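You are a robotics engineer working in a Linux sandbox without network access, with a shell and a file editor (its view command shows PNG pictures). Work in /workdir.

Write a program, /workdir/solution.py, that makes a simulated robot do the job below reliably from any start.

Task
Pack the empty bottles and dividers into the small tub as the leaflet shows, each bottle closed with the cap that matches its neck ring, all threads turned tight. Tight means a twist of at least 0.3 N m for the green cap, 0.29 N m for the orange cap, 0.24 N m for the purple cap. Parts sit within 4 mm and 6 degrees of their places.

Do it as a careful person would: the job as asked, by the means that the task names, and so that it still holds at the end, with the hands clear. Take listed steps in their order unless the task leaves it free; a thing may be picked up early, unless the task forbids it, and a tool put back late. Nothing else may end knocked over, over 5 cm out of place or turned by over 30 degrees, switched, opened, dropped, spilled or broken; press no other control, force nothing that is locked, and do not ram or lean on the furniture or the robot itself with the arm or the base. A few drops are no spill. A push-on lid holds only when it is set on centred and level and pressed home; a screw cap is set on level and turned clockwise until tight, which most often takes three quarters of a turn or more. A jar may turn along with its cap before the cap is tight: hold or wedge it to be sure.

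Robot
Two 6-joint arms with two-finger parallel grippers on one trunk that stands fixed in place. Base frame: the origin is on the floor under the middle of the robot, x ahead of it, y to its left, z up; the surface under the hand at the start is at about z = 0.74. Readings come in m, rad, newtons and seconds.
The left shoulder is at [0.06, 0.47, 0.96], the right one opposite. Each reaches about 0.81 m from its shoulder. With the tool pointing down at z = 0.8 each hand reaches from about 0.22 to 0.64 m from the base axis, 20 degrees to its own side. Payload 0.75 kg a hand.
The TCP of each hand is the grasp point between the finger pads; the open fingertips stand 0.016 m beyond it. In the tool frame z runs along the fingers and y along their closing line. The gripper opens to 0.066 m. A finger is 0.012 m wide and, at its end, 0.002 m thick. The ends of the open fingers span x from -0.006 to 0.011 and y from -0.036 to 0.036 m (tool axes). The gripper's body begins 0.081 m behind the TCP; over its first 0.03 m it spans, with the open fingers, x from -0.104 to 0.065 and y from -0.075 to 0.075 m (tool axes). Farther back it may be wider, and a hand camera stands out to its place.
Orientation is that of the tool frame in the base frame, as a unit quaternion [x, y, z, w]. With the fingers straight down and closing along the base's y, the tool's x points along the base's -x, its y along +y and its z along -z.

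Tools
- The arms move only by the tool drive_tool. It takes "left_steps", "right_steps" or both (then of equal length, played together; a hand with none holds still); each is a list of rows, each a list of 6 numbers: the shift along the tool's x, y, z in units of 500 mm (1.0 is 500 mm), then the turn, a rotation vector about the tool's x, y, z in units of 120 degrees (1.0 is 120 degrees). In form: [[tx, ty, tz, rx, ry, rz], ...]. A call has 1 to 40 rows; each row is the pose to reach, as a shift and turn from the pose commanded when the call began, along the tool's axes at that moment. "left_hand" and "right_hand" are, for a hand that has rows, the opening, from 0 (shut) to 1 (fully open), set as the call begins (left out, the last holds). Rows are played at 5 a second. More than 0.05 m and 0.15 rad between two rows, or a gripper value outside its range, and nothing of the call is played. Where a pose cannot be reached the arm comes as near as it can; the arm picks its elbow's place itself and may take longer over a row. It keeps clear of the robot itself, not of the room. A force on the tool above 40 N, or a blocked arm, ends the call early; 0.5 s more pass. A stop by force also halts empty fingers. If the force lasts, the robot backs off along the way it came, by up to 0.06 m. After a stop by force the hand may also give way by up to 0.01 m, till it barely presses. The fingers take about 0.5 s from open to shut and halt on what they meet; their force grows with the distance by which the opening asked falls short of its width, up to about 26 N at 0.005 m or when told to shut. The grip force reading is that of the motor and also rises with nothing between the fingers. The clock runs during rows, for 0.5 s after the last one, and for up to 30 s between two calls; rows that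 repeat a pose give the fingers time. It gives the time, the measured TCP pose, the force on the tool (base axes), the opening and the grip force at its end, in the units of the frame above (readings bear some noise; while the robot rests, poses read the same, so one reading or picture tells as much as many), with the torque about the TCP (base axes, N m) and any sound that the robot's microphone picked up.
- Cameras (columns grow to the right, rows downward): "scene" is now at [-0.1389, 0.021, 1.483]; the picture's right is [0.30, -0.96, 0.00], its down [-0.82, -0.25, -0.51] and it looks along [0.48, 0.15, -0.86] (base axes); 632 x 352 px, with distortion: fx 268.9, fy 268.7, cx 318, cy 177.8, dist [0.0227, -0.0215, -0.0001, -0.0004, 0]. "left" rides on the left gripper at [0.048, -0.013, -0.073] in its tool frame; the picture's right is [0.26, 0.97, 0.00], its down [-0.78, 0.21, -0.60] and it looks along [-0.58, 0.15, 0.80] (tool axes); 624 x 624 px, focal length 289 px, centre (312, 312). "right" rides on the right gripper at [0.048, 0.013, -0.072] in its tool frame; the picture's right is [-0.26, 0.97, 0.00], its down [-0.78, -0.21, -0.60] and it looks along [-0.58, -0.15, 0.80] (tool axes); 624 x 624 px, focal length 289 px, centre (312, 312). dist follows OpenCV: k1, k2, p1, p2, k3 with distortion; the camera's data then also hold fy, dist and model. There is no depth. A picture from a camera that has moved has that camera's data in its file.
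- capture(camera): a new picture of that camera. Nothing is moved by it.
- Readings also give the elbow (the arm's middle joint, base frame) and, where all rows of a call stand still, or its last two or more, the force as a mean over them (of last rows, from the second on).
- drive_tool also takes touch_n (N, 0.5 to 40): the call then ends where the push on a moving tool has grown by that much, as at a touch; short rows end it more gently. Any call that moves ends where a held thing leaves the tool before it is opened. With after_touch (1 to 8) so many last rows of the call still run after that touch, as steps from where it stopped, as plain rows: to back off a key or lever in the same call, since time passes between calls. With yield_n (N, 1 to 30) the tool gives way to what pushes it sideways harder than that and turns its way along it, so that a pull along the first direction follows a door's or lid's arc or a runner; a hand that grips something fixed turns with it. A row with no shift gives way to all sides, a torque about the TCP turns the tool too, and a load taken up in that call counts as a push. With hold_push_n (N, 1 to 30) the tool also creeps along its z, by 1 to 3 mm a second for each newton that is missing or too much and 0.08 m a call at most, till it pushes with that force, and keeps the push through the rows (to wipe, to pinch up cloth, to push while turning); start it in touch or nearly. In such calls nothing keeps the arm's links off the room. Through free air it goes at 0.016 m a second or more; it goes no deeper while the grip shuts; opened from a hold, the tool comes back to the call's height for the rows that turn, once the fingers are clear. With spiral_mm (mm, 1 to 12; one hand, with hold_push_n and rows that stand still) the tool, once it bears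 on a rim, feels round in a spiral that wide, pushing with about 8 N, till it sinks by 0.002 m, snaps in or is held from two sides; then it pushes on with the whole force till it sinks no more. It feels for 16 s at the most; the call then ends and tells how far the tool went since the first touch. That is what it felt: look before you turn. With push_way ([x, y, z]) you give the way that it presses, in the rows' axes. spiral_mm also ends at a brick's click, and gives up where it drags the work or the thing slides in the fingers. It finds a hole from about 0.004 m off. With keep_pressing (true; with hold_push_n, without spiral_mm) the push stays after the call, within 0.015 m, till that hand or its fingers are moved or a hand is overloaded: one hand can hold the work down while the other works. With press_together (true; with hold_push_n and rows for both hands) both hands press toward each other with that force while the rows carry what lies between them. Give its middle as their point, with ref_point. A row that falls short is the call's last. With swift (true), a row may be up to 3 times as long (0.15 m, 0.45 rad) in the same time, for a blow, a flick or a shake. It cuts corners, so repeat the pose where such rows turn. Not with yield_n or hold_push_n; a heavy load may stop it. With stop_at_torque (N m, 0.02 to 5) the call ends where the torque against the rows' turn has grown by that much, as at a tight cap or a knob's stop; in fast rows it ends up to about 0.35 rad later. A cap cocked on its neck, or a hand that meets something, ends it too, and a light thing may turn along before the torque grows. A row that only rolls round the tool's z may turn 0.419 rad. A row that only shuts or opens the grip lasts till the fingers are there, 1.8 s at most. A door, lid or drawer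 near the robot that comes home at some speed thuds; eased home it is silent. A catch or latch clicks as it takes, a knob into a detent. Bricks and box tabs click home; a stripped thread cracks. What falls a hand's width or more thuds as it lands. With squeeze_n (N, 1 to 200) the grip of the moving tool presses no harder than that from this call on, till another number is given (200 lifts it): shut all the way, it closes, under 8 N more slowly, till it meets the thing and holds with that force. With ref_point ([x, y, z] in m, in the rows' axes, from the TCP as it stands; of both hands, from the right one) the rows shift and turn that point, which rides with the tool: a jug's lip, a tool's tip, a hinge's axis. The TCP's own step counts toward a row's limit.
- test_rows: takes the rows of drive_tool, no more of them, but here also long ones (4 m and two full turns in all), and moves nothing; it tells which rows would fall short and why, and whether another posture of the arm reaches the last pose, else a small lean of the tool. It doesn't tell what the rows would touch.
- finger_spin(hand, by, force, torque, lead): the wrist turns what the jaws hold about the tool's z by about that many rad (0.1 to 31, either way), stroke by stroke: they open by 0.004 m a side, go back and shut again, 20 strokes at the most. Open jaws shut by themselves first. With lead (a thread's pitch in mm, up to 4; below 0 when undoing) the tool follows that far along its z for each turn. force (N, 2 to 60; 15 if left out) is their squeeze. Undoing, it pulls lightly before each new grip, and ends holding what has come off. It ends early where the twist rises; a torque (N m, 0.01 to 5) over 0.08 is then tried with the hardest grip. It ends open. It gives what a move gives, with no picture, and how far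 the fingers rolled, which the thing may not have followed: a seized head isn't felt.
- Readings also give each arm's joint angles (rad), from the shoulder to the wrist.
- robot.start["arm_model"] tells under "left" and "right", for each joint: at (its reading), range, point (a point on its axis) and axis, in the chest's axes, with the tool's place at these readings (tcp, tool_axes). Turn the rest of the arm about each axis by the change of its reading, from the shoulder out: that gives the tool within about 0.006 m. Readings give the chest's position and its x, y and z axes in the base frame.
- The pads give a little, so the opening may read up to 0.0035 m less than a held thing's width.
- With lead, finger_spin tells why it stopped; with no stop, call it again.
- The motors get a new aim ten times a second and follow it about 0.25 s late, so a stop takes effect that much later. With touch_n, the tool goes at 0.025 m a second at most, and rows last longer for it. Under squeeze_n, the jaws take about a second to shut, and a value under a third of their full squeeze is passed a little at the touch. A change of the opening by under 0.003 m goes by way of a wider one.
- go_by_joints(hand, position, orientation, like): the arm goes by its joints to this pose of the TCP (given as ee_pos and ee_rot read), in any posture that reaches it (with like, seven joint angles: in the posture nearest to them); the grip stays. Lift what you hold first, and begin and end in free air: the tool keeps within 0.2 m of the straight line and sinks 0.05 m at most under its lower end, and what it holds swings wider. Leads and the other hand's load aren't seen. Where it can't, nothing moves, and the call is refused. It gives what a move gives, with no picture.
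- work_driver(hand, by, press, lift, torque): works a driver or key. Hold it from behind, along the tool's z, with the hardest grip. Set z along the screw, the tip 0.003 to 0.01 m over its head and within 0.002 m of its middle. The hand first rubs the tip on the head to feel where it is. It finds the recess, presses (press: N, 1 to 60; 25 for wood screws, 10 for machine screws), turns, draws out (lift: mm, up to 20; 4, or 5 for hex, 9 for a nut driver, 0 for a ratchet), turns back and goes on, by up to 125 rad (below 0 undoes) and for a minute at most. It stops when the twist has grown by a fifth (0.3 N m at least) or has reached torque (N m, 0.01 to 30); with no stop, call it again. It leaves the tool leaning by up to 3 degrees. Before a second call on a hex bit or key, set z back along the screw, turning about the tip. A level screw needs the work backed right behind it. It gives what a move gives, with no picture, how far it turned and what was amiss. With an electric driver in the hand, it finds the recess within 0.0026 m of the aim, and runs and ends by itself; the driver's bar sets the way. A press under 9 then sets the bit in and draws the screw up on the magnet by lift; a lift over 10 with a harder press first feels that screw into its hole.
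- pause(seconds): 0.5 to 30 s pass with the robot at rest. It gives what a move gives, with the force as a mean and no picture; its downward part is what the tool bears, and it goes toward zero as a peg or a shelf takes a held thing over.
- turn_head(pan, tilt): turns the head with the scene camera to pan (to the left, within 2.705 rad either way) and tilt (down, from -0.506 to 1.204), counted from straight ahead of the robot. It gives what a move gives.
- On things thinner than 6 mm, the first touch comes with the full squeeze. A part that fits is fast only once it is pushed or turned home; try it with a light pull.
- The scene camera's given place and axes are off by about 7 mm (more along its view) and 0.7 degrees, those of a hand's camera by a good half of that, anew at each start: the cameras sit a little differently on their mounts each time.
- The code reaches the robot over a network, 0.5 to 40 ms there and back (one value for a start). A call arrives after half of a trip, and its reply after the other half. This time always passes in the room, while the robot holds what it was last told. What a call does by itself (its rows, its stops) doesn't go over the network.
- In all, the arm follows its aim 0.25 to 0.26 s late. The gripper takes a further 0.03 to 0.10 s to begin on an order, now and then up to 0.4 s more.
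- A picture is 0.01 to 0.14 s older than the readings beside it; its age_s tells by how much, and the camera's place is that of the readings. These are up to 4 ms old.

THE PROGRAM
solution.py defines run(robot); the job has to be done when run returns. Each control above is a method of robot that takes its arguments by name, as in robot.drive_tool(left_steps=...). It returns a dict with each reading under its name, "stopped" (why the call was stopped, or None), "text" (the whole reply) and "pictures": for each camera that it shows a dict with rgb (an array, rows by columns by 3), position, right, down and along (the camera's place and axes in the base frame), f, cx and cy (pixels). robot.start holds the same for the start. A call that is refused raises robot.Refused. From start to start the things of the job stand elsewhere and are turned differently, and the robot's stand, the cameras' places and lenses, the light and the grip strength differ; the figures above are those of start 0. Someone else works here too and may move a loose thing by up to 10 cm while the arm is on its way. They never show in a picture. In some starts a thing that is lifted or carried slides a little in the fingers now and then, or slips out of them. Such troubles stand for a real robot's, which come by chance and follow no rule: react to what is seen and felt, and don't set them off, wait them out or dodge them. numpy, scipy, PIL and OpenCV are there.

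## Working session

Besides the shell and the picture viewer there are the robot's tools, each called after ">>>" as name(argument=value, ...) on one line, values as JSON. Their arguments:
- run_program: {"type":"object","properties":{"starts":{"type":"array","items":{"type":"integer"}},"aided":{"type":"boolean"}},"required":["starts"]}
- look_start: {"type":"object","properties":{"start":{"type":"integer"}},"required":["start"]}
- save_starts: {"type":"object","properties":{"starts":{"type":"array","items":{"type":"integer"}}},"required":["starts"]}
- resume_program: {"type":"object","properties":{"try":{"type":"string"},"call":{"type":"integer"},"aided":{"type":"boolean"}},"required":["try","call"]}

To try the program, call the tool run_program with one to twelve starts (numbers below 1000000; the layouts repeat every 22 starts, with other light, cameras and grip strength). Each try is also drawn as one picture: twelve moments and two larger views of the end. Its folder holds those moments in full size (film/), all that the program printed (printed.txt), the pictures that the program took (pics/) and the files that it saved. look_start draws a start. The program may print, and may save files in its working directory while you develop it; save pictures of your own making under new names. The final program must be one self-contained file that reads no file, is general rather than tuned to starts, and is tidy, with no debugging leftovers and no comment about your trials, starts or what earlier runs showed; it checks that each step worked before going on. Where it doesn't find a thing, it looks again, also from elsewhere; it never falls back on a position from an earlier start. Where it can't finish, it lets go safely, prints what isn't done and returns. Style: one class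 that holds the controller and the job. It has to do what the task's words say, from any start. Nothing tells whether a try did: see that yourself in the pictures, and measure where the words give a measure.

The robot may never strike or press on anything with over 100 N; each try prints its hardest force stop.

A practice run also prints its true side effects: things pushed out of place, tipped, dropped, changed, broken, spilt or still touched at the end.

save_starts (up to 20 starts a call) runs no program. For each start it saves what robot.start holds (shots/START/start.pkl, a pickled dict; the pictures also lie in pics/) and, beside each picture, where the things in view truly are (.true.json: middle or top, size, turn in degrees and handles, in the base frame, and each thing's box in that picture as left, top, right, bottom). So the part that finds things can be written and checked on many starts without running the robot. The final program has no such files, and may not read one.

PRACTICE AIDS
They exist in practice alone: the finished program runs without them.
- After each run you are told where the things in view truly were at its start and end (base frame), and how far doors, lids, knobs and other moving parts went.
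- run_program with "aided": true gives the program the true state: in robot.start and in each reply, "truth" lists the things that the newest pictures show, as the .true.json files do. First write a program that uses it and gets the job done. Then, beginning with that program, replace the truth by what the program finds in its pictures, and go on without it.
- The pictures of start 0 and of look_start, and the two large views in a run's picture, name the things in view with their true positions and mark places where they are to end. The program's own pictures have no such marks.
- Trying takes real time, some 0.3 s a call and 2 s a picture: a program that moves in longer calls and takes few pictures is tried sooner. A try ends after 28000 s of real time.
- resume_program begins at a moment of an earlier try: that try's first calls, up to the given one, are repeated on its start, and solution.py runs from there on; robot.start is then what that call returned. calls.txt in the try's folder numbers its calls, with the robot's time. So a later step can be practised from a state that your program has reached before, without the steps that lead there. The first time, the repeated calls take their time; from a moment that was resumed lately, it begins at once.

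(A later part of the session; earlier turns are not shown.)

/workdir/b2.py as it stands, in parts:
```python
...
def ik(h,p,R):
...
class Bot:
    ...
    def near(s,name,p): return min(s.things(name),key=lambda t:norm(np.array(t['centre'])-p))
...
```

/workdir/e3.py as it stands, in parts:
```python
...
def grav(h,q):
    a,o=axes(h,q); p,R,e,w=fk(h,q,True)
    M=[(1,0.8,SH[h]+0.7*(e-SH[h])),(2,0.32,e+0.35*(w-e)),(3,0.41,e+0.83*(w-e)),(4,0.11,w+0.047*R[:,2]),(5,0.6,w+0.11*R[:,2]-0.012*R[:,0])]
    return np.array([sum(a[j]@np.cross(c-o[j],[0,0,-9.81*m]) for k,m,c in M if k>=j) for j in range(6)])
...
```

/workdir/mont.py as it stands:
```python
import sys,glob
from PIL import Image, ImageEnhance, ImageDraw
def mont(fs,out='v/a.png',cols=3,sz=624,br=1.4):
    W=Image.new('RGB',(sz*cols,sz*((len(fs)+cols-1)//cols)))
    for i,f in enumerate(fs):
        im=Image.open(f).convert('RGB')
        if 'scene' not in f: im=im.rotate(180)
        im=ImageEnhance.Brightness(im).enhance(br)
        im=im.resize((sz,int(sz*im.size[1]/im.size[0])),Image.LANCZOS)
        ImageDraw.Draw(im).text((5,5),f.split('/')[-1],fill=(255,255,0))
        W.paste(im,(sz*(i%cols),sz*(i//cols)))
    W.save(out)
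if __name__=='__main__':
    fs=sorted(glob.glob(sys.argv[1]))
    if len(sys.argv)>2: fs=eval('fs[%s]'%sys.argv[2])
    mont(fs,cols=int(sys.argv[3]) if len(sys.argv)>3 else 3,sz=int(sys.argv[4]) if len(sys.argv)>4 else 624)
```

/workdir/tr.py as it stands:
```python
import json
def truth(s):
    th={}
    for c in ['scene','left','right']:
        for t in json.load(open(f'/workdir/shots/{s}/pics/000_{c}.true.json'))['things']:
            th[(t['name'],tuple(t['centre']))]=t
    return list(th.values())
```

```bash
cd /workdir; ls runs; ls runs/013_start0; tail -n 40 solution.py; cat e3.py | head -80
```

```text
002_start1
004_start0
005_start0
006_start0
007_start0
007_start9
008_start0
009_start0
010_start0
011_start0
012_start0
013_start0
calls.pkl
calls.txt
film
film.png
fr.pkl
log.pkl
out.txt
pics
printed.txt
solution.py
            s.mid[h]=np.where((way!=0)&(abs(d)<=0.002),np.clip(s.mid[h],s.qm(h)-s.qc[h]-BAND,s.qm(h)-s.qc[h]+BAND),s.mid[h])
        s.show(h,tag)
    def raw(s,h,C,grip=None,**k):
        while C:
            part,C=C[:40],C[40:]; p0,R0=fk(h,s.qc[h])
            a={h+'_steps':[list(R0.T@(p-p0)/0.5)+list(rv(R0.T@R)/rad(120)) for p,R in [fk(h,q) for q in part]]}
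            if grip is not None: a[h+'_hand']=grip
            s.r=s.robot.drive_tool(**a,**k); s.qc[h]=part[-1]
            if s.r['stopped'] or 'out of reach' in s.r['text']: break
    def move(s,h,p,R=None,step=0.02,ang=0.1,**k):
        p0,R0=s.pose(h); R=fk(h,s.aim[h])[1] if R is None else R; p=np.array(p,float); v=rv(R0.T@R)
        n=int(max(norm(p-p0)/step,norm(v)/ang))+1; Q=[s.q(h)]
        for i in range(n): Q.append(s.solve(h,p0+(p-p0)*(i+1)/n,R0@rm(v*(i+1)/n),Q[-1]))
        s.follow(h,Q[1:],**k)
    def settle(s,h,tol=0.0008,n=5):
        for i in range(n):
            p,R=s.pose(h); pc,Rc=fk(h,s.aim[h])
            if norm(p-pc)<tol and norm(rv(R.T@Rc))<tol*10: return
            s.follow(h,[s.aim[h]],tag='settle')
    def go(s,h,p,R=None,**k): s.move(h,p,R,**k); s.settle(h)
    def grip(s,h,g,n=3,**k): s.raw(h,[s.qc[h]]*n,g,**k); s.show(h,'grip')
    def cap(s,c,tag=''):
        r=s.robot.capture(camera=c); pic=r['pictures'][c]; s.n+=1
        s.log.append(dict(cam=c,tag=tag,pic=pic,r={k:v for k,v in s.r.items() if k not in('pictures','text','arm_model')},truth=r.get('truth')))
        s.r['truth']=r.get('truth')
        return pic
    def save(s): pickle.dump(s.log,open('log.pkl','wb')); pickle.dump(s.calls,open('calls.pkl','wb'))
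OFF0={'left':[0.1,-0.9,1.1,0.4,-1.4,-0.5],'right':[0.4,-0.1,0,-1,-0.1,3.4]}
def run(robot):
    b=Bot(robot,OFF0)
    try: main(robot,b)
    finally: b.save()
def main(robot,b):
    h='left'; L=[]
    for p,R in[([0.48,0.25,0.95],ori(-25)),([0.55,0.2,0.95],ori(-10,60))]:
        b.jump(h,p,R)
        for J,amp in(([0,1],[0.003,0.008]),([2,3],[0.005,0.004]),([4,5],[0.003,0.004])):
            for sg in[1]*6+[-1]*10+[1]*8:
                q=b.qc[h].copy(); q[J]+=sg*np.array(amp); b.raw(h,[q,q]); L.append((J,q,b.qm(h),b.r[h+'_ee_pos'],b.r[h+'_ee_rot']))
    pickle.dump(L,open('fr.pkl','wb'))
from base import *
import sys
from scipy.optimize import least_squares
def axes(h,q):
    s=-SIDE[h]; R=Rz(s*q[0]); a=[np.array([0,0,s]),R[:,1],R[:,1]]; R1=R@Ry(q[1]); e=SH[h]+R1@[0.0595,0,0.3]; R2=R1@Ry(q[2]); w=e+R2@[0,0,0.3]
    R3=R2@Rz(s*q[3]); R4=R3@Ry(q[4]); a+=[s*R2[:,2],R3[:,1],s*R4[:,2]]
    return np.array(a),np.array([SH[h],SH[h],e,w,w,w])
def grav(h,q):
    a,o=axes(h,q); p,R,e,w=fk(h,q,True)
    M=[(1,0.8,SH[h]+0.7*(e-SH[h])),(2,0.32,e+0.35*(w-e)),(3,0.41,e+0.83*(w-e)),(4,0.11,w+0.047*R[:,2]),(5,0.6,w+0.11*R[:,2]-0.012*R[:,0])]
    return np.array([sum(a[j]@np.cross(c-o[j],[0,0,-9.81*m]) for k,m,c in M if k>=j) for j in range(6)])
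if __name__=='__main__':
 for st in (0,9):
  out,P=pickle.load(open(f'sfm{st}.pkl','rb'))
  for h in SIDE:
    D=[]
    for o in out:
        if o['h']!=h or o['n']<25: continue
        Rt0=o['R0']@CAMR[h].T; p0=o['c0']-Rt0@CAMP[h]; q=ik(h,p0,Rt0)
        if q: D.append((q[0],grav(h,q[0]),o['R'],o['c']))
    for mode in(0,1):
        def res(x):
            o=[]
            for q,g,R,c in D:
                p,Rt=fk(h,q+x[:6]+mode*np.r_[0,x[12:16],0]*g)
                o+=[*(np.degrees(rv(R@(Rt@rm(x[6:9])@CAMR[h]).T))*3),*((c-p-Rt@(CAMP[h]+x[9:12]))*1000)]
            return np.r_[o,x[6:9]/0.007,x[9:12]/0.005,x[12:]/0.05]
        r=least_squares(res,np.zeros(16),x_scale=0.01); e=r.fun[:6*len(D)].reshape(-1,6)
        print(st,h,len(D),'off',np.degrees(r.x[:6]).round(1),'cam',np.degrees(r.x[6:9]).round(1),(r.x[9:12]*1000).round(1),'flex',np.degrees(r.x[12:]).round(2),'rms deg',(e[:,:3].std(0)/3).round(2),'mm',e[:,3:].std(0).round(1))
```

```bash
cd /workdir; cat > e5.py <<'E'
import pickle,numpy as np
np.set_printoptions(precision=1,suppress=True,linewidth=200)
from b2 import *
from e3 import grav
L=pickle.load(open('runs/013_start0/fr.pkl','rb'))
import matplotlib; matplotlib.use('Agg'); import matplotlib.pyplot as plt
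fig,ax=plt.subplots(2,6,figsize=(20,8))
for k in range(6):
    D=L[k*24:(k+1)*24]
    for j in D[0][0]:
        qc=np.array([d[1][j] for d in D]); qm=np.array([d[2][j] for d in D])
        qi=np.array([min(ik('left',d[3],Rot.from_quat(d[4]).as_matrix()),key=lambda q:abs(q-d[2]).sum())[j] for d in D])
        a=ax[k//3,j]; a.plot((qc-qc[0])*1e3,(qm-qc[0])*1e3,'.-'); a.plot((qc-qc[0])*1e3,(qi-qc[0])*1e3,'x-'); a.grid(); a.set_title(f'j{j} g={grav("left",D[0][2])[j]:.2f}')
plt.tight_layout(); plt.savefig('v/a.png',dpi=80)
E
python3 e5.py
```

```text
Traceback (most recent call last):
  File "/workdir/e5.py", line 6, in <module>
    import matplotlib; matplotlib.use('Agg'); import matplotlib.pyplot as plt
    ^^^^^^^^^^^^^^^^^
ModuleNotFoundError: No module named 'matplotlib'
```

View /workdir/v/a.png

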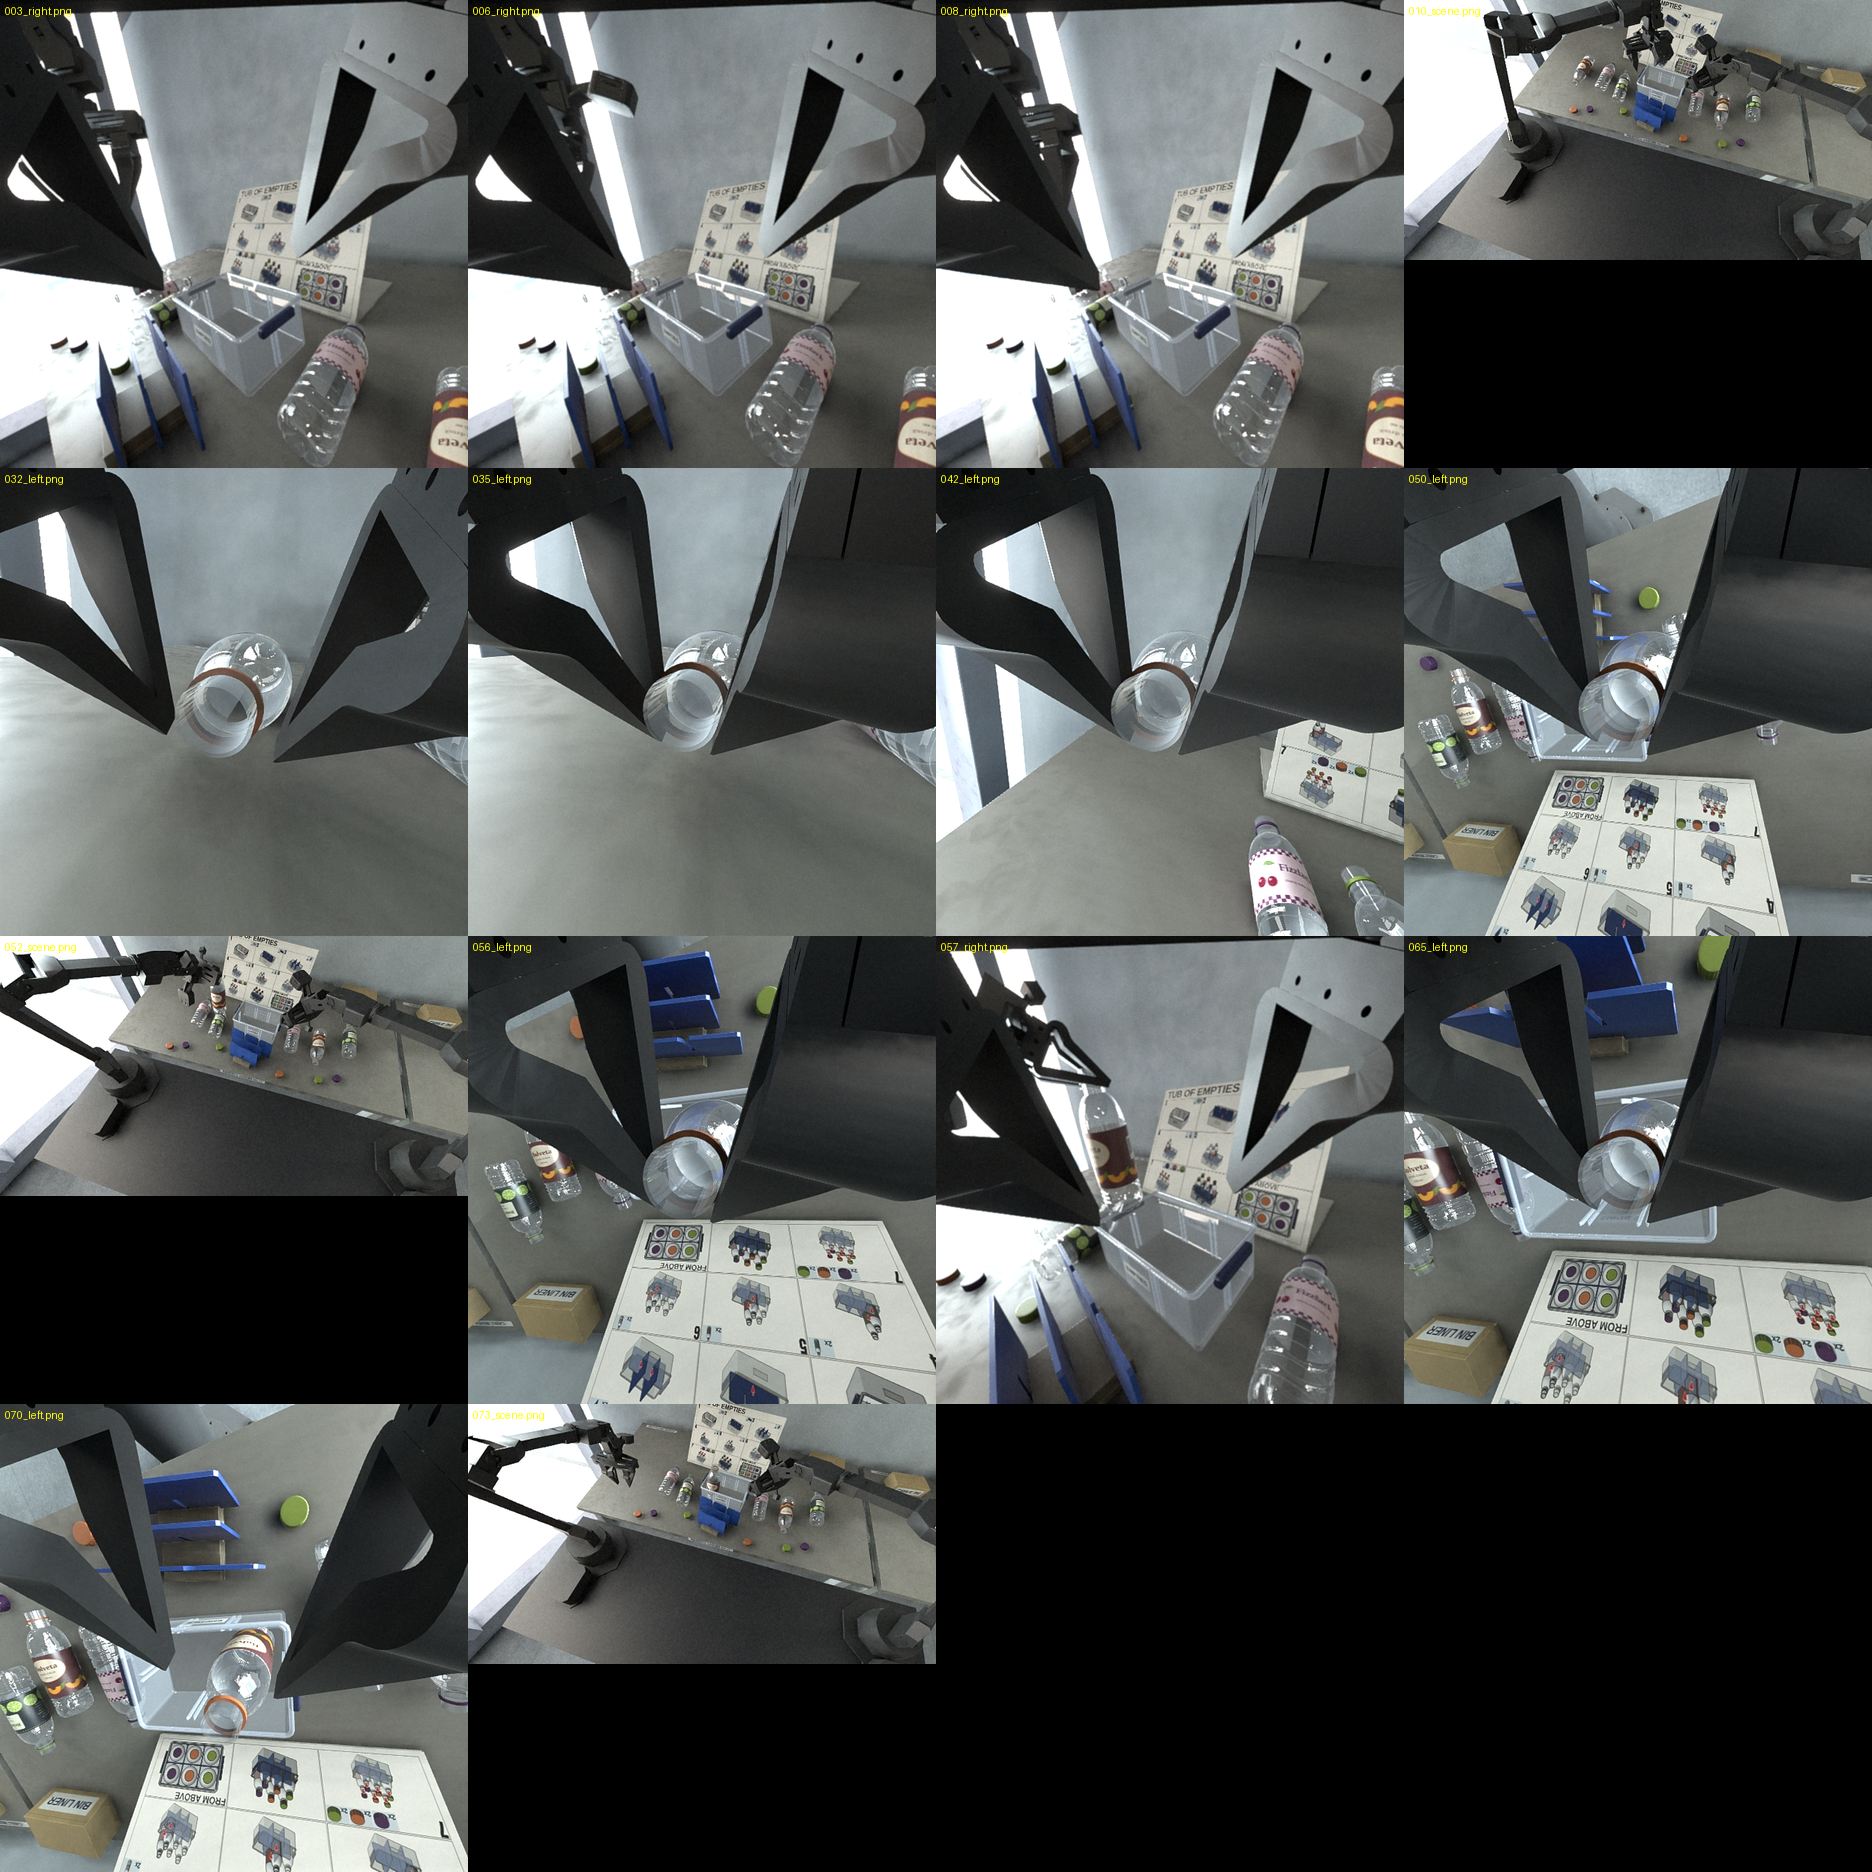

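```bash
cd /workdir; cat > e5.py <<'E'
import pickle,numpy as np
from b2 import *
from e3 import grav
np.set_printoptions(precision=1,suppress=True,linewidth=220)
L=pickle.load(open('runs/013_start0/fr.pkl','rb'))
for k in range(6):
    D=L[k*24:(k+1)*24]
    for j in D[0][0]:
        qc=np.array([d[1][j] for d in D]); qm=np.array([d[2][j] for d in D])
        qi=np.array([min(ik('left',d[3],Rot.from_quat(d[4]).as_matrix()),key=lambda q:abs(q-d[2]).sum())[j] for d in D])
        print(f'j{j} g={grav("left",D[0][2])[j]:.2f}'); print(' c',(qc-qc[0])*1e3); print(' m',(qm-qc[0])*1e3); print(' i',(qi-qc[0])*1e3)
E
python3 e5.py; cat runs/013_start0/out.txt | head; grep -n -i "tub\|moved" runs/013_start0/printed.txt | head
```

```text
j0 g=0.00
 c [  0.   3.   6.   9.  12.  15.  12.   9.   6.   3.   0.  -3.  -6.  -9. -12. -15. -12.  -9.  -6.  -3.   0.   3.   6.   9.]
 m [ -3.8   1.2   3.2   6.2  10.2  11.2  11.2  11.2   6.2   3.2   1.2  -2.8  -2.8  -5.8  -9.8 -14.8 -14.8 -10.8  -7.8  -5.8  -0.8   3.2   6.2  10.2]
 i [ -3.2   1.9   3.4   7.2  10.3  10.2  10.4  10.5   6.8   3.3   1.7  -1.5  -3.   -6.1 -10.7 -14.  -14.3 -12.1  -7.6  -4.7  -0.8   2.2   6.1  11. ]
j1 g=7.08
 c [  0.   8.  16.  24.  32.  40.  32.  24.  16.   8.   0.  -8. -16. -24. -32. -40. -32. -24. -16.  -8.   0.   8.  16.  24.]
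 m [ 3.9  9.9 19.9 30.9 30.9 38.9 38.9 38.9 38.9 38.9 38.9 38.9 30.9 21.9 14.9  5.9  5.9  5.9  5.9  5.9  5.9 10.9 21.9 28.9]
 i [ 2.8  9.4 19.8 29.8 28.6 39.7 40.  39.7 39.5 39.9 39.6 39.  31.4 22.7 14.2  7.2  5.5  6.3  6.8  5.6  4.9 13.8 21.1 29.1]
j2 g=3.35
 c [  0.   5.  10.  15.  20.  25.  20.  15.  10.   5.   0.  -5. -10. -15. -20. -25. -20. -15. -10.  -5.   0.   5.  10.  15.]
 m [ -1.2   7.8   9.8  18.8  19.8  30.8  28.8  26.8  11.8   5.8   5.8  -1.2  -4.2 -11.2 -18.2 -21.2 -21.2 -21.2 -20.2  -7.2  -7.2  -1.2  -1.2   5.8]
 i [ -0.7   7.7  11.1  18.4  21.3  28.8  29.   27.7   9.6   6.7   5.2  -1.5  -4.9 -11.7 -19.9 -23.3 -22.7 -22.3 -19.   -8.4  -6.4  -1.1  -1.1   4.9]
j3 g=0.01
 c [  0.   4.   8.  12.  16.  20.  16.  12.   8.   4.   0.  -4.  -8. -12. -16. -20. -16. -12.  -8.  -4.   0.   4.   8.  12.]
 m [ -2.   2.   5.  10.  10.  21.  21.  17.  12.   7.   2.   2.  -2. -12. -12. -16. -16. -16. -10.  -7.  -3.  -0.   4.   7.]
 i [ -1.3   2.3   4.8  10.9  11.5  20.4  20.4  17.9  12.3   7.2   2.7   3.   -2.  -10.5 -12.2 -14.7 -15.2 -15.2 -11.3  -6.   -1.5   0.7   3.2   7.9]
j4 g=0.01
 c [  0.   3.   6.   9.  12.  15.  12.   9.   6.   3.   0.  -3.  -6.  -9. -12. -15. -12.  -9.  -6.  -3.   0.   3.   6.   9.]
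 m [-0.8 -0.8  6.2  5.2  6.2 13.2 17.2 13.2  8.2  8.2  5.2  1.2  1.2 -1.8 -5.8 -5.8 -5.8 -5.8 -0.8 -0.8  5.2  6.2 13.2 13.2]
 i [-1.1 -0.3  3.9  4.1  4.7 14.8 14.4 12.9  5.8  5.8  3.7  1.4  1.1 -4.3 -5.6 -5.  -4.5 -4.6 -0.5  0.   4.1  4.2 14.7 14.8]
j5 g=0.00
 c [  0.   4.   8.  12.  16.  20.  16.  12.   8.   4.   0.  -4.  -8. -12. -16. -20. -16. -12.  -8.  -4.   0.   4.   8.  12.]
 m [ -0.9  -0.9   8.1   8.1  15.1  15.1  15.1  15.1  10.1  10.1   4.1  -2.9  -2.9  -9.9 -16.9 -16.9 -16.9 -16.9  -9.9  -9.9  -2.9  -2.9   4.1   4.1]
 i [ -1.   -0.7   8.8   8.4  15.9  15.4  14.8  16.8   9.9   9.8   7.3  -1.5  -1.5  -8.3 -15.8 -15.8 -15.9 -16.   -7.3  -7.4  -1.   -0.9   6.3   6.5]
j0 g=0.00
 c [  0.   3.   6.   9.  12.  15.  12.   9.   6.   3.   0.  -3.  -6.  -9. -12. -15. -12.  -9.  -6.  -3.   0.   3.   6.   9.]
 m [ -5.3   0.7   5.7   5.7   8.7  10.7  10.7  10.7   8.7   1.7  -1.3  -1.3  -6.3 -10.3 -10.3 -13.3 -13.3 -10.3  -8.3  -3.3   1.7   1.7   1.7  10.7]
 i [ -4.2  -0.3   4.7   5.4   7.9  11.4  10.9  10.6   8.5   2.6  -1.4  -1.8  -7.  -10.3  -9.6 -13.7 -13.1  -9.7  -8.6  -1.7   0.7   1.8   2.7  11.5]
j1 g=6.58
 c [  0.   8.  16.  24.  32.  40.  32.  24.  16.   8.   0.  -8. -16. -24. -32. -40. -32. -24. -16.  -8.   0.   8.  16.  24.]
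 m [35.4 35.4 35.4 35.4 35.4 45.4 45.4 45.4 45.4 45.4 43.4 33.4 24.4 17.4 16.4  3.4  3.4  3.4  2.4  2.4  7.4  9.4 14.4 26.4]
 i [35.  34.5 34.5 34.4 35.5 44.7 45.  45.5 46.2 44.9 43.4 33.6 25.5 16.9 14.7  4.7  2.9  2.8  2.8  3.3  6.2  8.6 15.5 27. ]
j2 g=3.29
 c [  0.   5.  10.  15.  20.  25.  20.  15.  10.   5.   0.  -5. -10. -15. -20. -25. -20. -15. -10.  -5.   0.   5.  10.  15.]
 m [  0.2   5.2  14.2  16.2  23.2  28.2  28.2  26.2  25.2  18.2  16.2  12.2   4.2  -2.8  -8.8 -11.8 -11.8 -11.8  -8.8  -6.8   4.2   5.2  18.2  21.2]
 i [  0.1   5.6  13.4  15.5  23.5  28.8  29.2  26.6  24.8  19.2  18.6  14.5   3.8  -2.1  -5.7 -12.9 -13.4 -13.   -9.1  -4.8   5.1   7.2  15.8  22.5]
j3 g=0.22
 c [  0.   4.   8.  12.  16.  20.  16.  12.   8.   4.   0.  -4.  -8. -12. -16. -20. -16. -12.  -8.  -4.   0.   4.   8.  12.]
 m [  8.9   8.9   1.9   6.9  10.9  12.9  12.9  32.9  17.9  20.9  -1.1 -10.1  -1.1  -5.1  -7.1  -7.1 -28.1 -22.1 -22.1   5.9 -15.1   6.9  -0.1  19.9]
 i [  4.1   7.7   1.9   3.7  12.1  10.7   8.9  31.6  18.7  12.1 -13.9 -12.5  -5.6 -10.8 -14.6  -6.1 -27.2 -21.8 -24.3  -6.9 -20.4   4.1   0.2   9.9]
j4 g=0.22
 c [  0.   3.   6.   9.  12.  15.  12.   9.   6.   3.   0.  -3.  -6.  -9. -12. -15. -12.  -9.  -6.  -3.   0.   3.   6.   9.]
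 m [ -1.7  -1.7  -1.7   8.3  10.3  13.3  13.3  15.3   5.3   5.3   5.3   1.3   1.3 -10.7 -12.7 -12.7 -12.7 -12.7  -6.7  -6.7  -6.7  -5.7   0.3   8.3]
 i [ -1.1  -4.9  -0.6   7.9   7.9  15.7  13.8  15.1   4.5   3.7   4.2   2.5  -0.4 -11.5 -11.5 -12.4 -12.3 -13.2  -7.9  -7.9  -7.8  -4.2   1.2   4.9]
j5 g=0.00
 c [  0.   4.   8.  12.  16.  20.  16.  12.   8.   4.   0.  -4.  -8. -12. -16. -20. -16. -12.  -8.  -4.   0.   4.   8.  12.]
 m [ -5.8   1.2   8.2  10.2  10.2  21.2  21.2  26.2  -3.8 -13.8 -17.8  -3.8  -3.8 -18.8 -18.8 -15.8 -15.8  -6.8 -13.8 -13.8 -13.8 -13.8  17.2  10.2]
 i [  6.8   8.8  13.5  12.   12.   22.2  18.6  27.7   1.9  -6.2 -11.6   6.2   0.2 -18.2 -18.2 -19.1 -18.    0.4 -12.  -12.   -7.  -14.2  22.6  17. ]
#1 t=1.3 l jump p=[0.4767 0.253  0.942 ] dp=[-3.3  3.  -8. ] dr=[ 0.7  1.  -0.2] F=[-13.9, 7.8, -1.2] T=[0.19, 0.34, 0.02] w=0.066 gf=0.0 
#2 t=71.7 l jump p=[0.5488 0.2005 0.9288] dp=[ -1.2   0.5 -21.2] dr=[ 1.2  2.1 -0.3] F=[11.5, -7.0, -6.3] T=[-0.14, 0.14, -0.36] w=0.066 gf=0.1 
```

View /workdir/runs/013_start0/film.png

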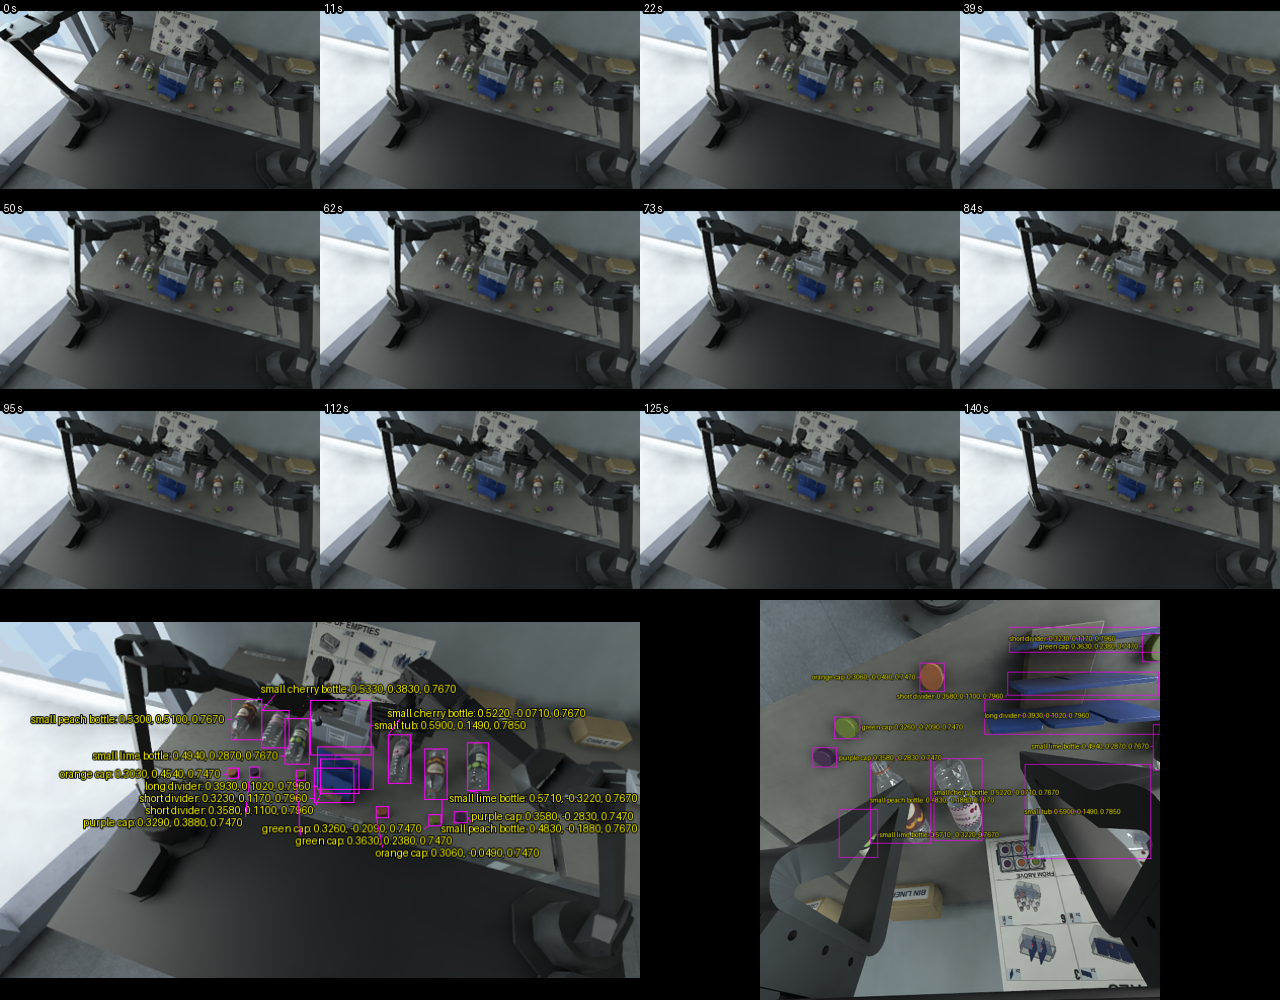

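```bash
cd /workdir
ls runs/006_start0/pics | grep png | tr '\n' ' '; python3 mont.py 'runs/006_start0/pics/*.png' ':' 4 468; cat sfm.py | head -80
```

```text
000_left.png 000_right.png 000_scene.png 004_left.png 006_left.png 008_left.png 010_left.png 013_left.png 015_left.png 017_left.png 020_left.png 022_left.png 024_left.png 027_left.png 029_left.png 033_scene.png import sys,glob,json,itertools
from base import *
from tr import truth
from scipy.optimize import least_squares
from scipy.sparse import lil_matrix
run,start=sys.argv[1],int(sys.argv[2])
fs=[f for f in sorted(glob.glob(run+'/pics/*.png')) if 'scene' not in f][2:54]
I=[cv2.imread(f) for f in fs]; J=[json.load(open(f[:-4]+'.json')) for f in fs]; Hn=['left' if 'left' in f else 'right' for f in fs]
FM={}
for h in SIDE:
    m=np.zeros((624,624),np.uint8)
    for P in ([(0,0),(90,0),(135,30),(215,330),(198,355),(0,260)],[(624,0),(570,30),(390,370),(395,408),(624,395)]):
        P=np.array(P); P=624-P
        if h=='right': P[:,0]=624-P[:,0]
        cv2.fillPoly(m,[P.astype(np.int32)],1)
    FM[h]=cv2.dilate(m,np.ones((45,45)))
sift=cv2.SIFT_create(1500,contrastThreshold=0.015)
K=[sift.detectAndCompute(cv2.createCLAHE(2,(4,4)).apply(cv2.cvtColor(i,cv2.COLOR_BGR2GRAY)),1-FM[h]) for i,h in zip(I,Hn)]
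U=[np.array([k.pt for k in kk[0]])+0.25 for kk in K]
Rs=[np.array([j['right'],j['down'],j['along']]).T for j in J]; Rs=[Rot.from_matrix(R).as_matrix() for R in Rs]; Cs=[np.array(j['position']) for j in J]
f=J[0]['f']; FF=[j['f'] for j in J]; print(set(FF))
def ray(i,u): d=np.c_[(u-312)/FF[i],np.ones(len(u))]@Rs[i].T; return d/np.linalg.norm(d,axis=1,keepdims=True)
par={}
def find(a):
    while par.setdefault(a,a)!=a: a=par[a]
    return a
bf=cv2.BFMatcher()
for i,j in itertools.combinations(range(len(fs)),2):
    m=[a for a,b in bf.knnMatch(K[i][1],K[j][1],k=2) if a.distance<0.72*b.distance]
    if len(m)<15: continue
    a=np.array([x.queryIdx for x in m]); b=np.array([x.trainIdx for x in m])
    E,ok=cv2.findEssentialMat((U[i][a]-312)/FF[i],(U[j][b]-312)/FF[j],np.eye(3),cv2.RANSAC,0.999,1.0/f)
    if ok is None or ok.sum()<15: continue
    for x,y in zip(a[ok[:,0]>0],b[ok[:,0]>0]): par[find((i,x))]=find((j,y))
tr={}
for k in list(par): tr.setdefault(find(k),[]).append(k)
P=[];obs=[]
def tri(t):
    A=np.zeros((3,3));b=np.zeros(3)
    for i,x in t:
        d=ray(i,U[i][x][None])[0]; M=np.eye(3)-np.outer(d,d); A+=M;b+=M@Cs[i]
    return np.linalg.solve(A+1e-9*np.eye(3),b),np.linalg.eigvalsh(A)[0]
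for t in tr.values():
    if len(t)<4 or len({i for i,_ in t})<len(t): continue
    X,e=tri(t)
    if e<0.03 or not(0.2<X[0]<1.3 and 0.68<X[2]<1.2): continue
    if max(np.arccos(np.clip(ray(i,U[i][x][None])[0]@((X-Cs[i])/np.linalg.norm(X-Cs[i])),-1,1)) for i,x in t)>0.15: continue
    obs+=[(i,len(P),*U[i][x]) for i,x in t]; P.append(X)
P=np.array(P); obs=np.array(obs); print(len(P),len(obs))
caps=[t for t in truth(start) if 'cap' in t['name']]
an=np.linspace(0,2*np.pi,32,endpoint=False); CY=np.vstack([np.c_[0.0153*np.cos(an),0.0153*np.sin(an),np.full(32,z)] for z in(0.74,0.7545)])
def cen(R,c,f,t):
    X=(CY+[*t['centre'][:2],0]-c)@R
    if X[:,2].min()<0.02: return None
    u=(X[:,:2]/X[:,2:]*f+312); hl=cv2.convexHull(u.astype(np.float32),returnPoints=False)[:,0]; u=u[hl]; v=np.roll(u,-1,0); cr=u[:,0]*v[:,1]-u[:,1]*v[:,0]
    return ((u+v)*cr[:,None]).sum(0)/3/cr.sum(),abs(cr.sum())/2
A=[]
for i in range(len(fs)):
    hsv=cv2.cvtColor(cv2.GaussianBlur(I[i],(3,3),0),cv2.COLOR_BGR2HSV)
    for t in caps:
        lo,hi={'g':(28,48),'o':(3,20),'p':(125,160)}[t['name'][0]]
        m=((hsv[...,0]>=lo)&(hsv[...,0]<=hi)&(hsv[...,1]>70)).astype(np.uint8)
        m=cv2.morphologyEx(m,cv2.MORPH_OPEN,np.ones((3,3)))
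        n,lab,st,ce=cv2.connectedComponentsWithStats(m); r=cen(Rs[i],Cs[i],FF[i],t)
        if r is None: continue
        for k in range(1,n):
            if np.linalg.norm(ce[k]-r[0])<55 and 0.75<st[k,4]/r[1]<1.3 and not FM[Hn[i]][lab==k].any() and st[k,:2].min()>0 and (st[k,:2]+st[k,2:4]).max()<624: A.append((i,t,ce[k]+0.5))
print('anchors',len(A))
n=len(fs); oi=obs[:,0].astype(int); op=obs[:,1].astype(int); R0=np.array(Rs); C0=np.array(Cs); FF=np.array(FF)
def res(x):
    d=x[:6*n].reshape(n,6); R=Rot.from_rotvec(d[:,:3]).as_matrix()@R0; C=C0+d[:,3:]; X=x[6*n:].reshape(-1,3)
    Y=np.einsum('nij,ni->nj',R[oi],X[op]-C[oi]); r=Y[:,:2]/Y[:,2:]*FF[oi,None]+312-obs[:,2:]
    return np.r_[r.ravel(),np.ravel([1.5*(cen(R[i],C[i],FF[i],t)[0]-u) for i,t,u in A]),(d/[0.5,0.5,0.5,0.1,0.1,0.1]).ravel()]
x=np.r_[np.zeros(6*n),P.ravel()]; m=len(res(x)); S=lil_matrix((m,len(x)),dtype=int)
for k in range(len(obs)): S[2*k:2*k+2,6*oi[k]:6*oi[k]+6]=1; S[2*k:2*k+2,6*n+3*op[k]:6*n+3*op[k]+3]=1
for k,(i,_,_) in enumerate(A): S[2*len(obs)+2*k:2*len(obs)+2*k+2,6*i:6*i+6]=1
for k in range(6*n): S[m-6*n+k,k]=1
from scipy.optimize._numdiff import approx_derivative,group_columns
import scipy.sparse as sp, scipy.sparse.linalg as sl
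S=S.tocsr(); g=group_columns(S)
```

View /workdir/v/a.png

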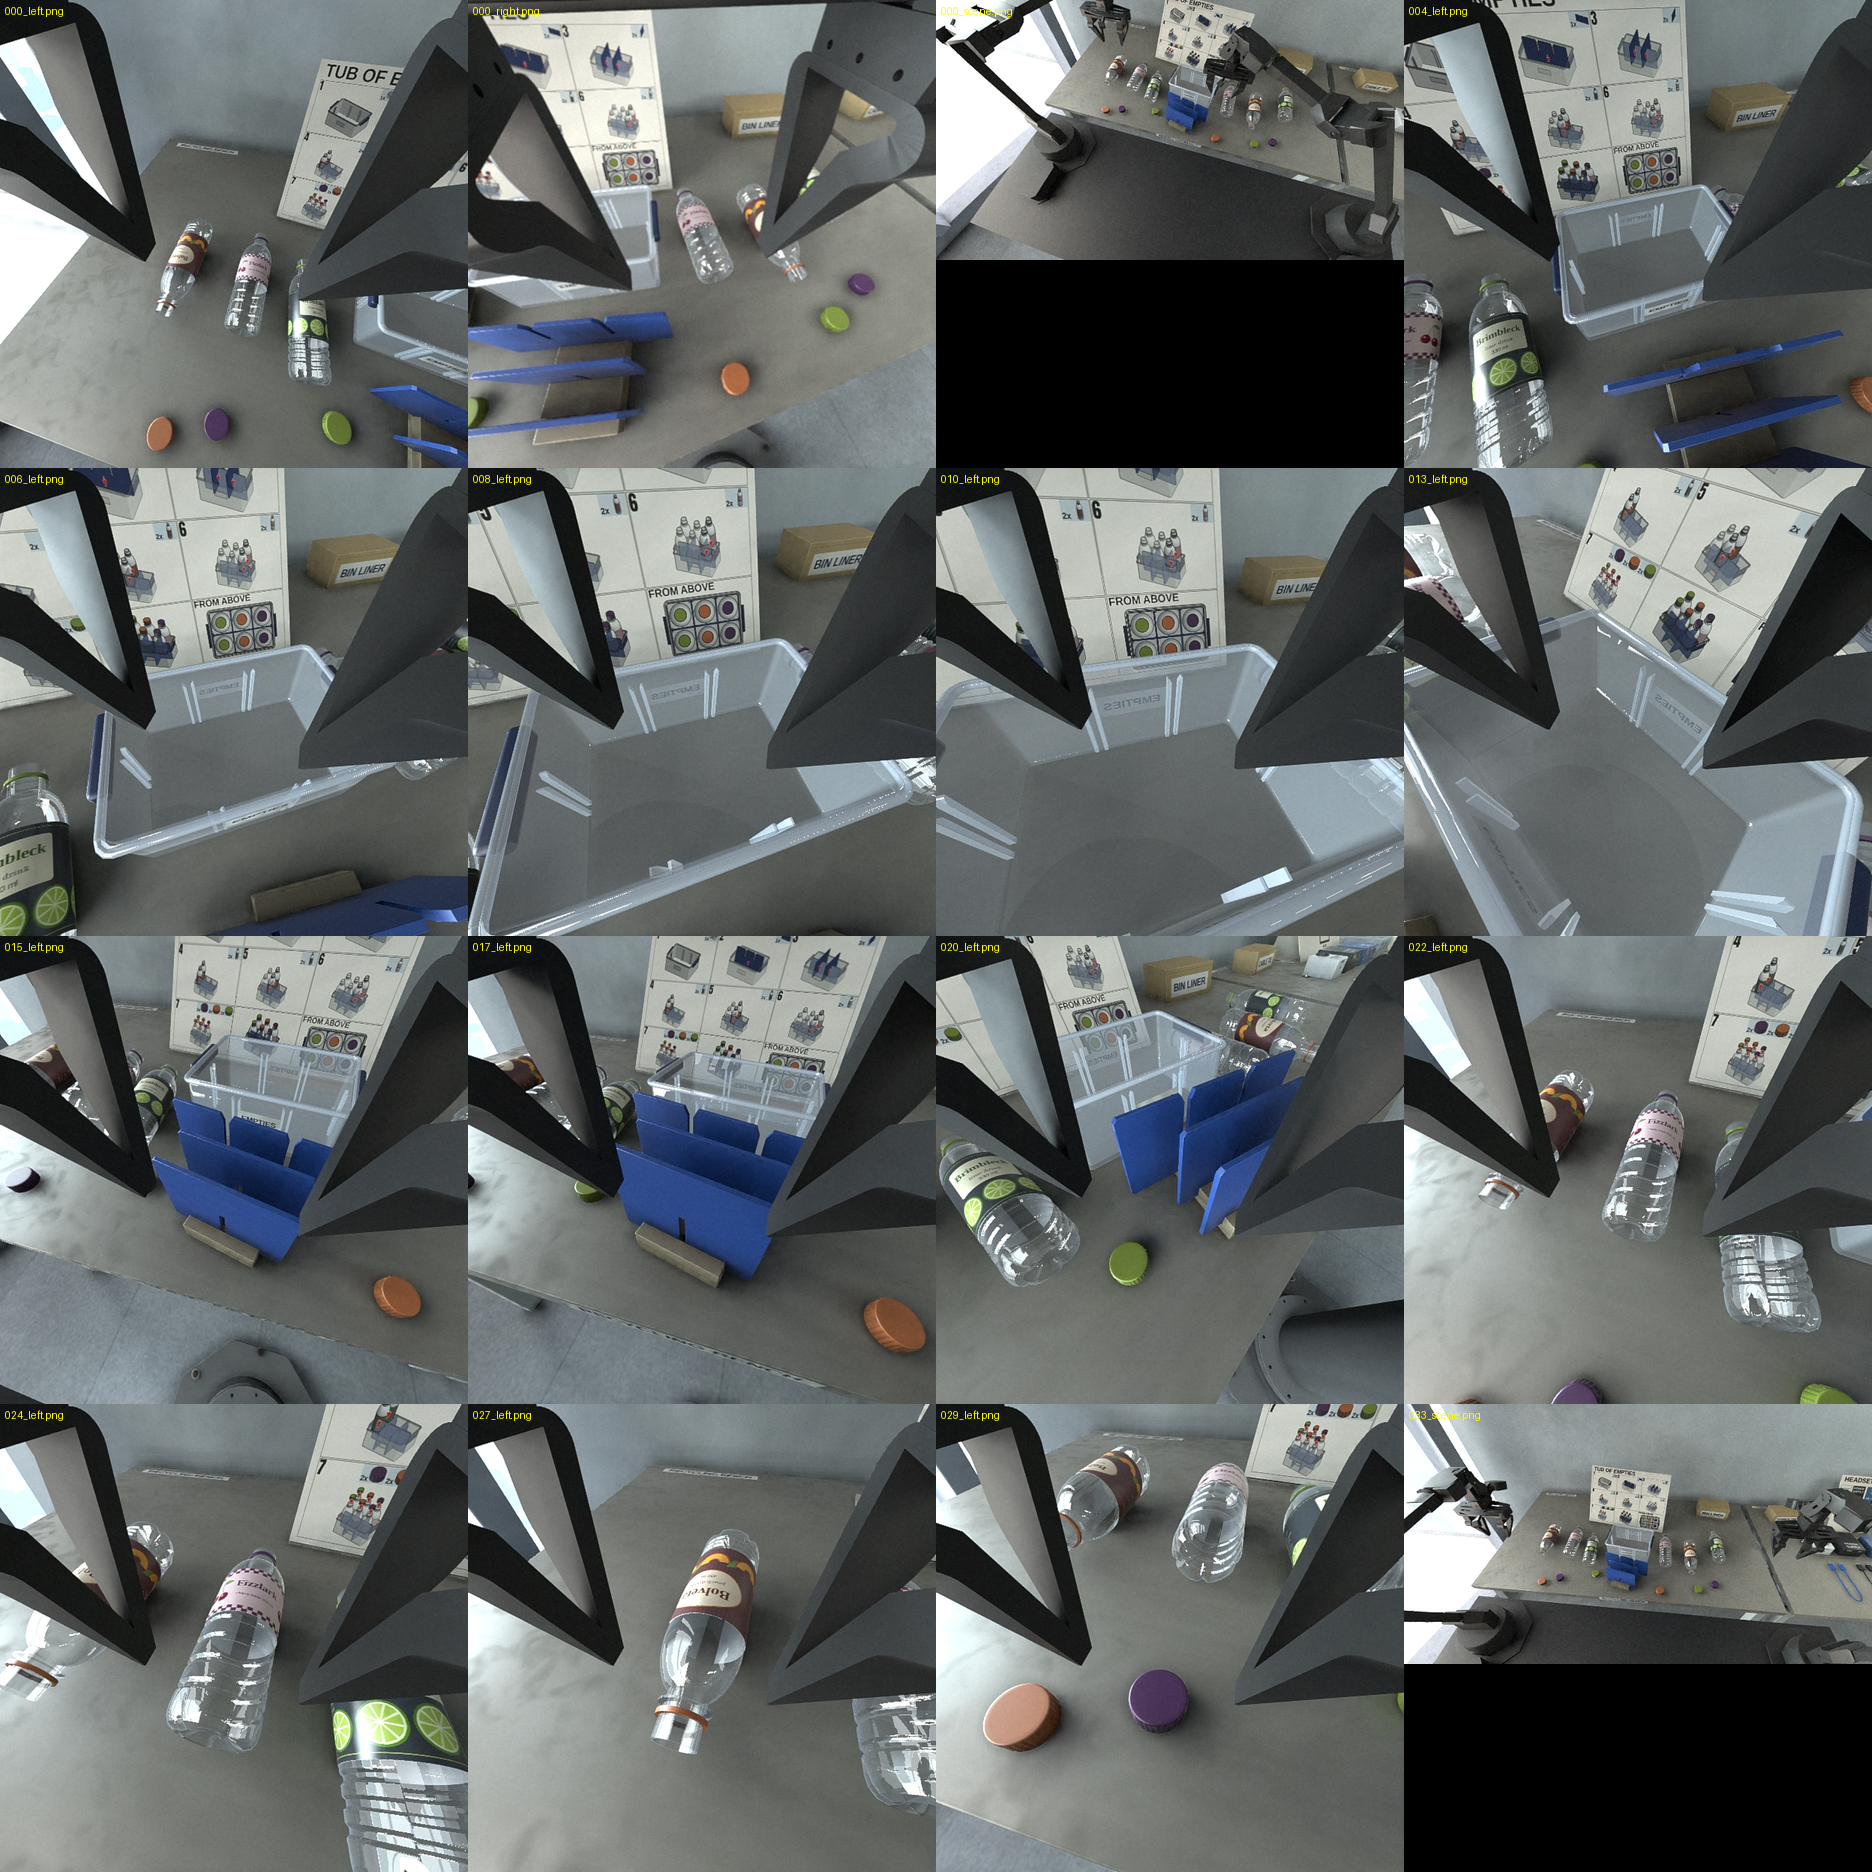

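```bash
cd /workdir; python3 - <<'E'
from tr import truth
import json
for t in truth(0): print({k:v for k,v in t.items() if k!='box'})
E
cat > lay.py <<'E'
from tr import truth
import numpy as np,cv2
S=520
def px(p): return (int((0.75-p[1])*S*0.8),int((1.0-p[0])*S*0.8))
def draw(th,tag=''):
    im=np.full((int(S*0.8*0.95),int(S*0.8*1.5),3),255,np.uint8)
    for s in(1,-1):
        for r in(0.544,0.71,0.772): cv2.circle(im,px((0.06,0.47*s)),int(r*S*0.8),(210,210,210),1)
    for t in th:
        n=t['name']; c=np.array(t.get('centre',t.get('top'))); sz=t.get('size'); a=np.radians(t.get('yaw',t.get('turn',0)))
        col=(0,160,0) if 'lime' in n or 'green' in n else (0,120,255) if 'peach' in n or 'orange' in n else (160,0,160) if 'cherry' in n or 'purple' in n else (255,0,0) if 'divider' in n else (0,0,0)
        if 'cap' in n: cv2.circle(im,px(c),6,col,-1); continue
        if sz is None: continue
        R=np.array([[np.cos(a),-np.sin(a)],[np.sin(a),np.cos(a)]])
        P=[px(c[:2]+R@(np.array(k)*sz[:2]/2)) for k in((1,1),(1,-1),(-1,-1),(-1,1))]
        cv2.polylines(im,[np.array(P)],True,col,1)
    cv2.putText(im,tag,(5,20),0,0.6,(0,0,0)); return im
if __name__=='__main__':
    I=[draw(truth(s),str(s)) for s in range(24)]
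    cv2.imwrite('v/a.png',np.vstack([np.hstack(I[r*3:r*3+3]) for r in range(4)])); cv2.imwrite('v/b.png',np.vstack([np.hstack(I[r*3:r*3+3]) for r in range(4,8)]))
E
```

```text
{'name': 'small tub', 'centre': [0.526, 0.101, 0.785], 'size': [0.221, 0.132, 0.09], 'yaw': 82.0, 'tilt': 0, 'foot_top_z': [0.74, 0.83]}
{'name': 'long divider', 'centre': [0.393, 0.102, 0.796], 'size': [0.189, 0.004, 0.096], 'yaw': -103.0, 'tilt': 0, 'foot_top_z': [0.748, 0.844]}
{'name': 'short divider', 'centre': [0.323, 0.117, 0.796], 'size': [0.124, 0.004, 0.096], 'yaw': -103.0, 'tilt': 0, 'foot_top_z': [0.748, 0.844]}
{'name': 'short divider', 'centre': [0.358, 0.11, 0.796], 'size': [0.124, 0.004, 0.096], 'yaw': -103.0, 'tilt': 0, 'foot_top_z': [0.748, 0.844]}
{'name': 'small lime bottle', 'centre': [0.494, 0.287, 0.767], 'size': [0.056, 0.056, 0.188], 'yaw': 95.0, 'tilt': 90, 'foot_top_z': [0.733, 0.801]}
{'name': 'small lime bottle', 'centre': [0.571, -0.322, 0.767], 'size': [0.056, 0.056, 0.188], 'yaw': 89.0, 'tilt': 90, 'foot_top_z': [0.733, 0.801]}
{'name': 'small peach bottle', 'centre': [0.483, -0.188, 0.767], 'size': [0.056, 0.056, 0.188], 'yaw': -92.0, 'tilt': 90, 'foot_top_z': [0.733, 0.801]}
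{'name': 'small peach bottle', 'centre': [0.53, 0.51, 0.767], 'size': [0.056, 0.056, 0.188], 'yaw': -90.0, 'tilt': 90, 'foot_top_z': [0.733, 0.801]}
{'name': 'small cherry bottle', 'centre': [0.533, 0.383, 0.767], 'size': [0.056, 0.056, 0.188], 'yaw': 90.0, 'tilt': 90, 'foot_top_z': [0.733, 0.801]}
{'name': 'small cherry bottle', 'centre': [0.522, -0.071, 0.767], 'size': [0.056, 0.056, 0.188], 'yaw': 90.0, 'tilt': 90, 'foot_top_z': [0.733, 0.801]}
{'name': 'green cap', 'centre': [0.326, -0.209, 0.747], 'size': [0.031, 0.031, 0.015], 'yaw': -88.0, 'tilt': 0, 'foot_top_z': [0.74, 0.755]}
{'name': 'green cap', 'centre': [0.363, 0.238, 0.747], 'size': [0.031, 0.031, 0.015], 'yaw': -87.0, 'tilt': 0, 'foot_top_z': [0.74, 0.755]}
{'name': 'orange cap', 'centre': [0.303, 0.454, 0.747], 'size': [0.031, 0.031, 0.015], 'yaw': -90.0, 'tilt': 0, 'foot_top_z': [0.74, 0.755]}
{'name': 'orange cap', 'centre': [0.306, -0.049, 0.747], 'size': [0.031, 0.031, 0.015], 'yaw': -93.0, 'tilt': 0, 'foot_top_z': [0.74, 0.755]}
{'name': 'purple cap', 'centre': [0.358, -0.283, 0.747], 'size': [0.031, 0.031, 0.015], 'yaw': -91.0, 'tilt': 0, 'foot_top_z': [0.74, 0.755]}
{'name': 'purple cap', 'centre': [0.329, 0.388, 0.747], 'size': [0.031, 0.031, 0.015], 'yaw': -91.0, 'tilt': 0, 'foot_top_z': [0.74, 0.755]}
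```

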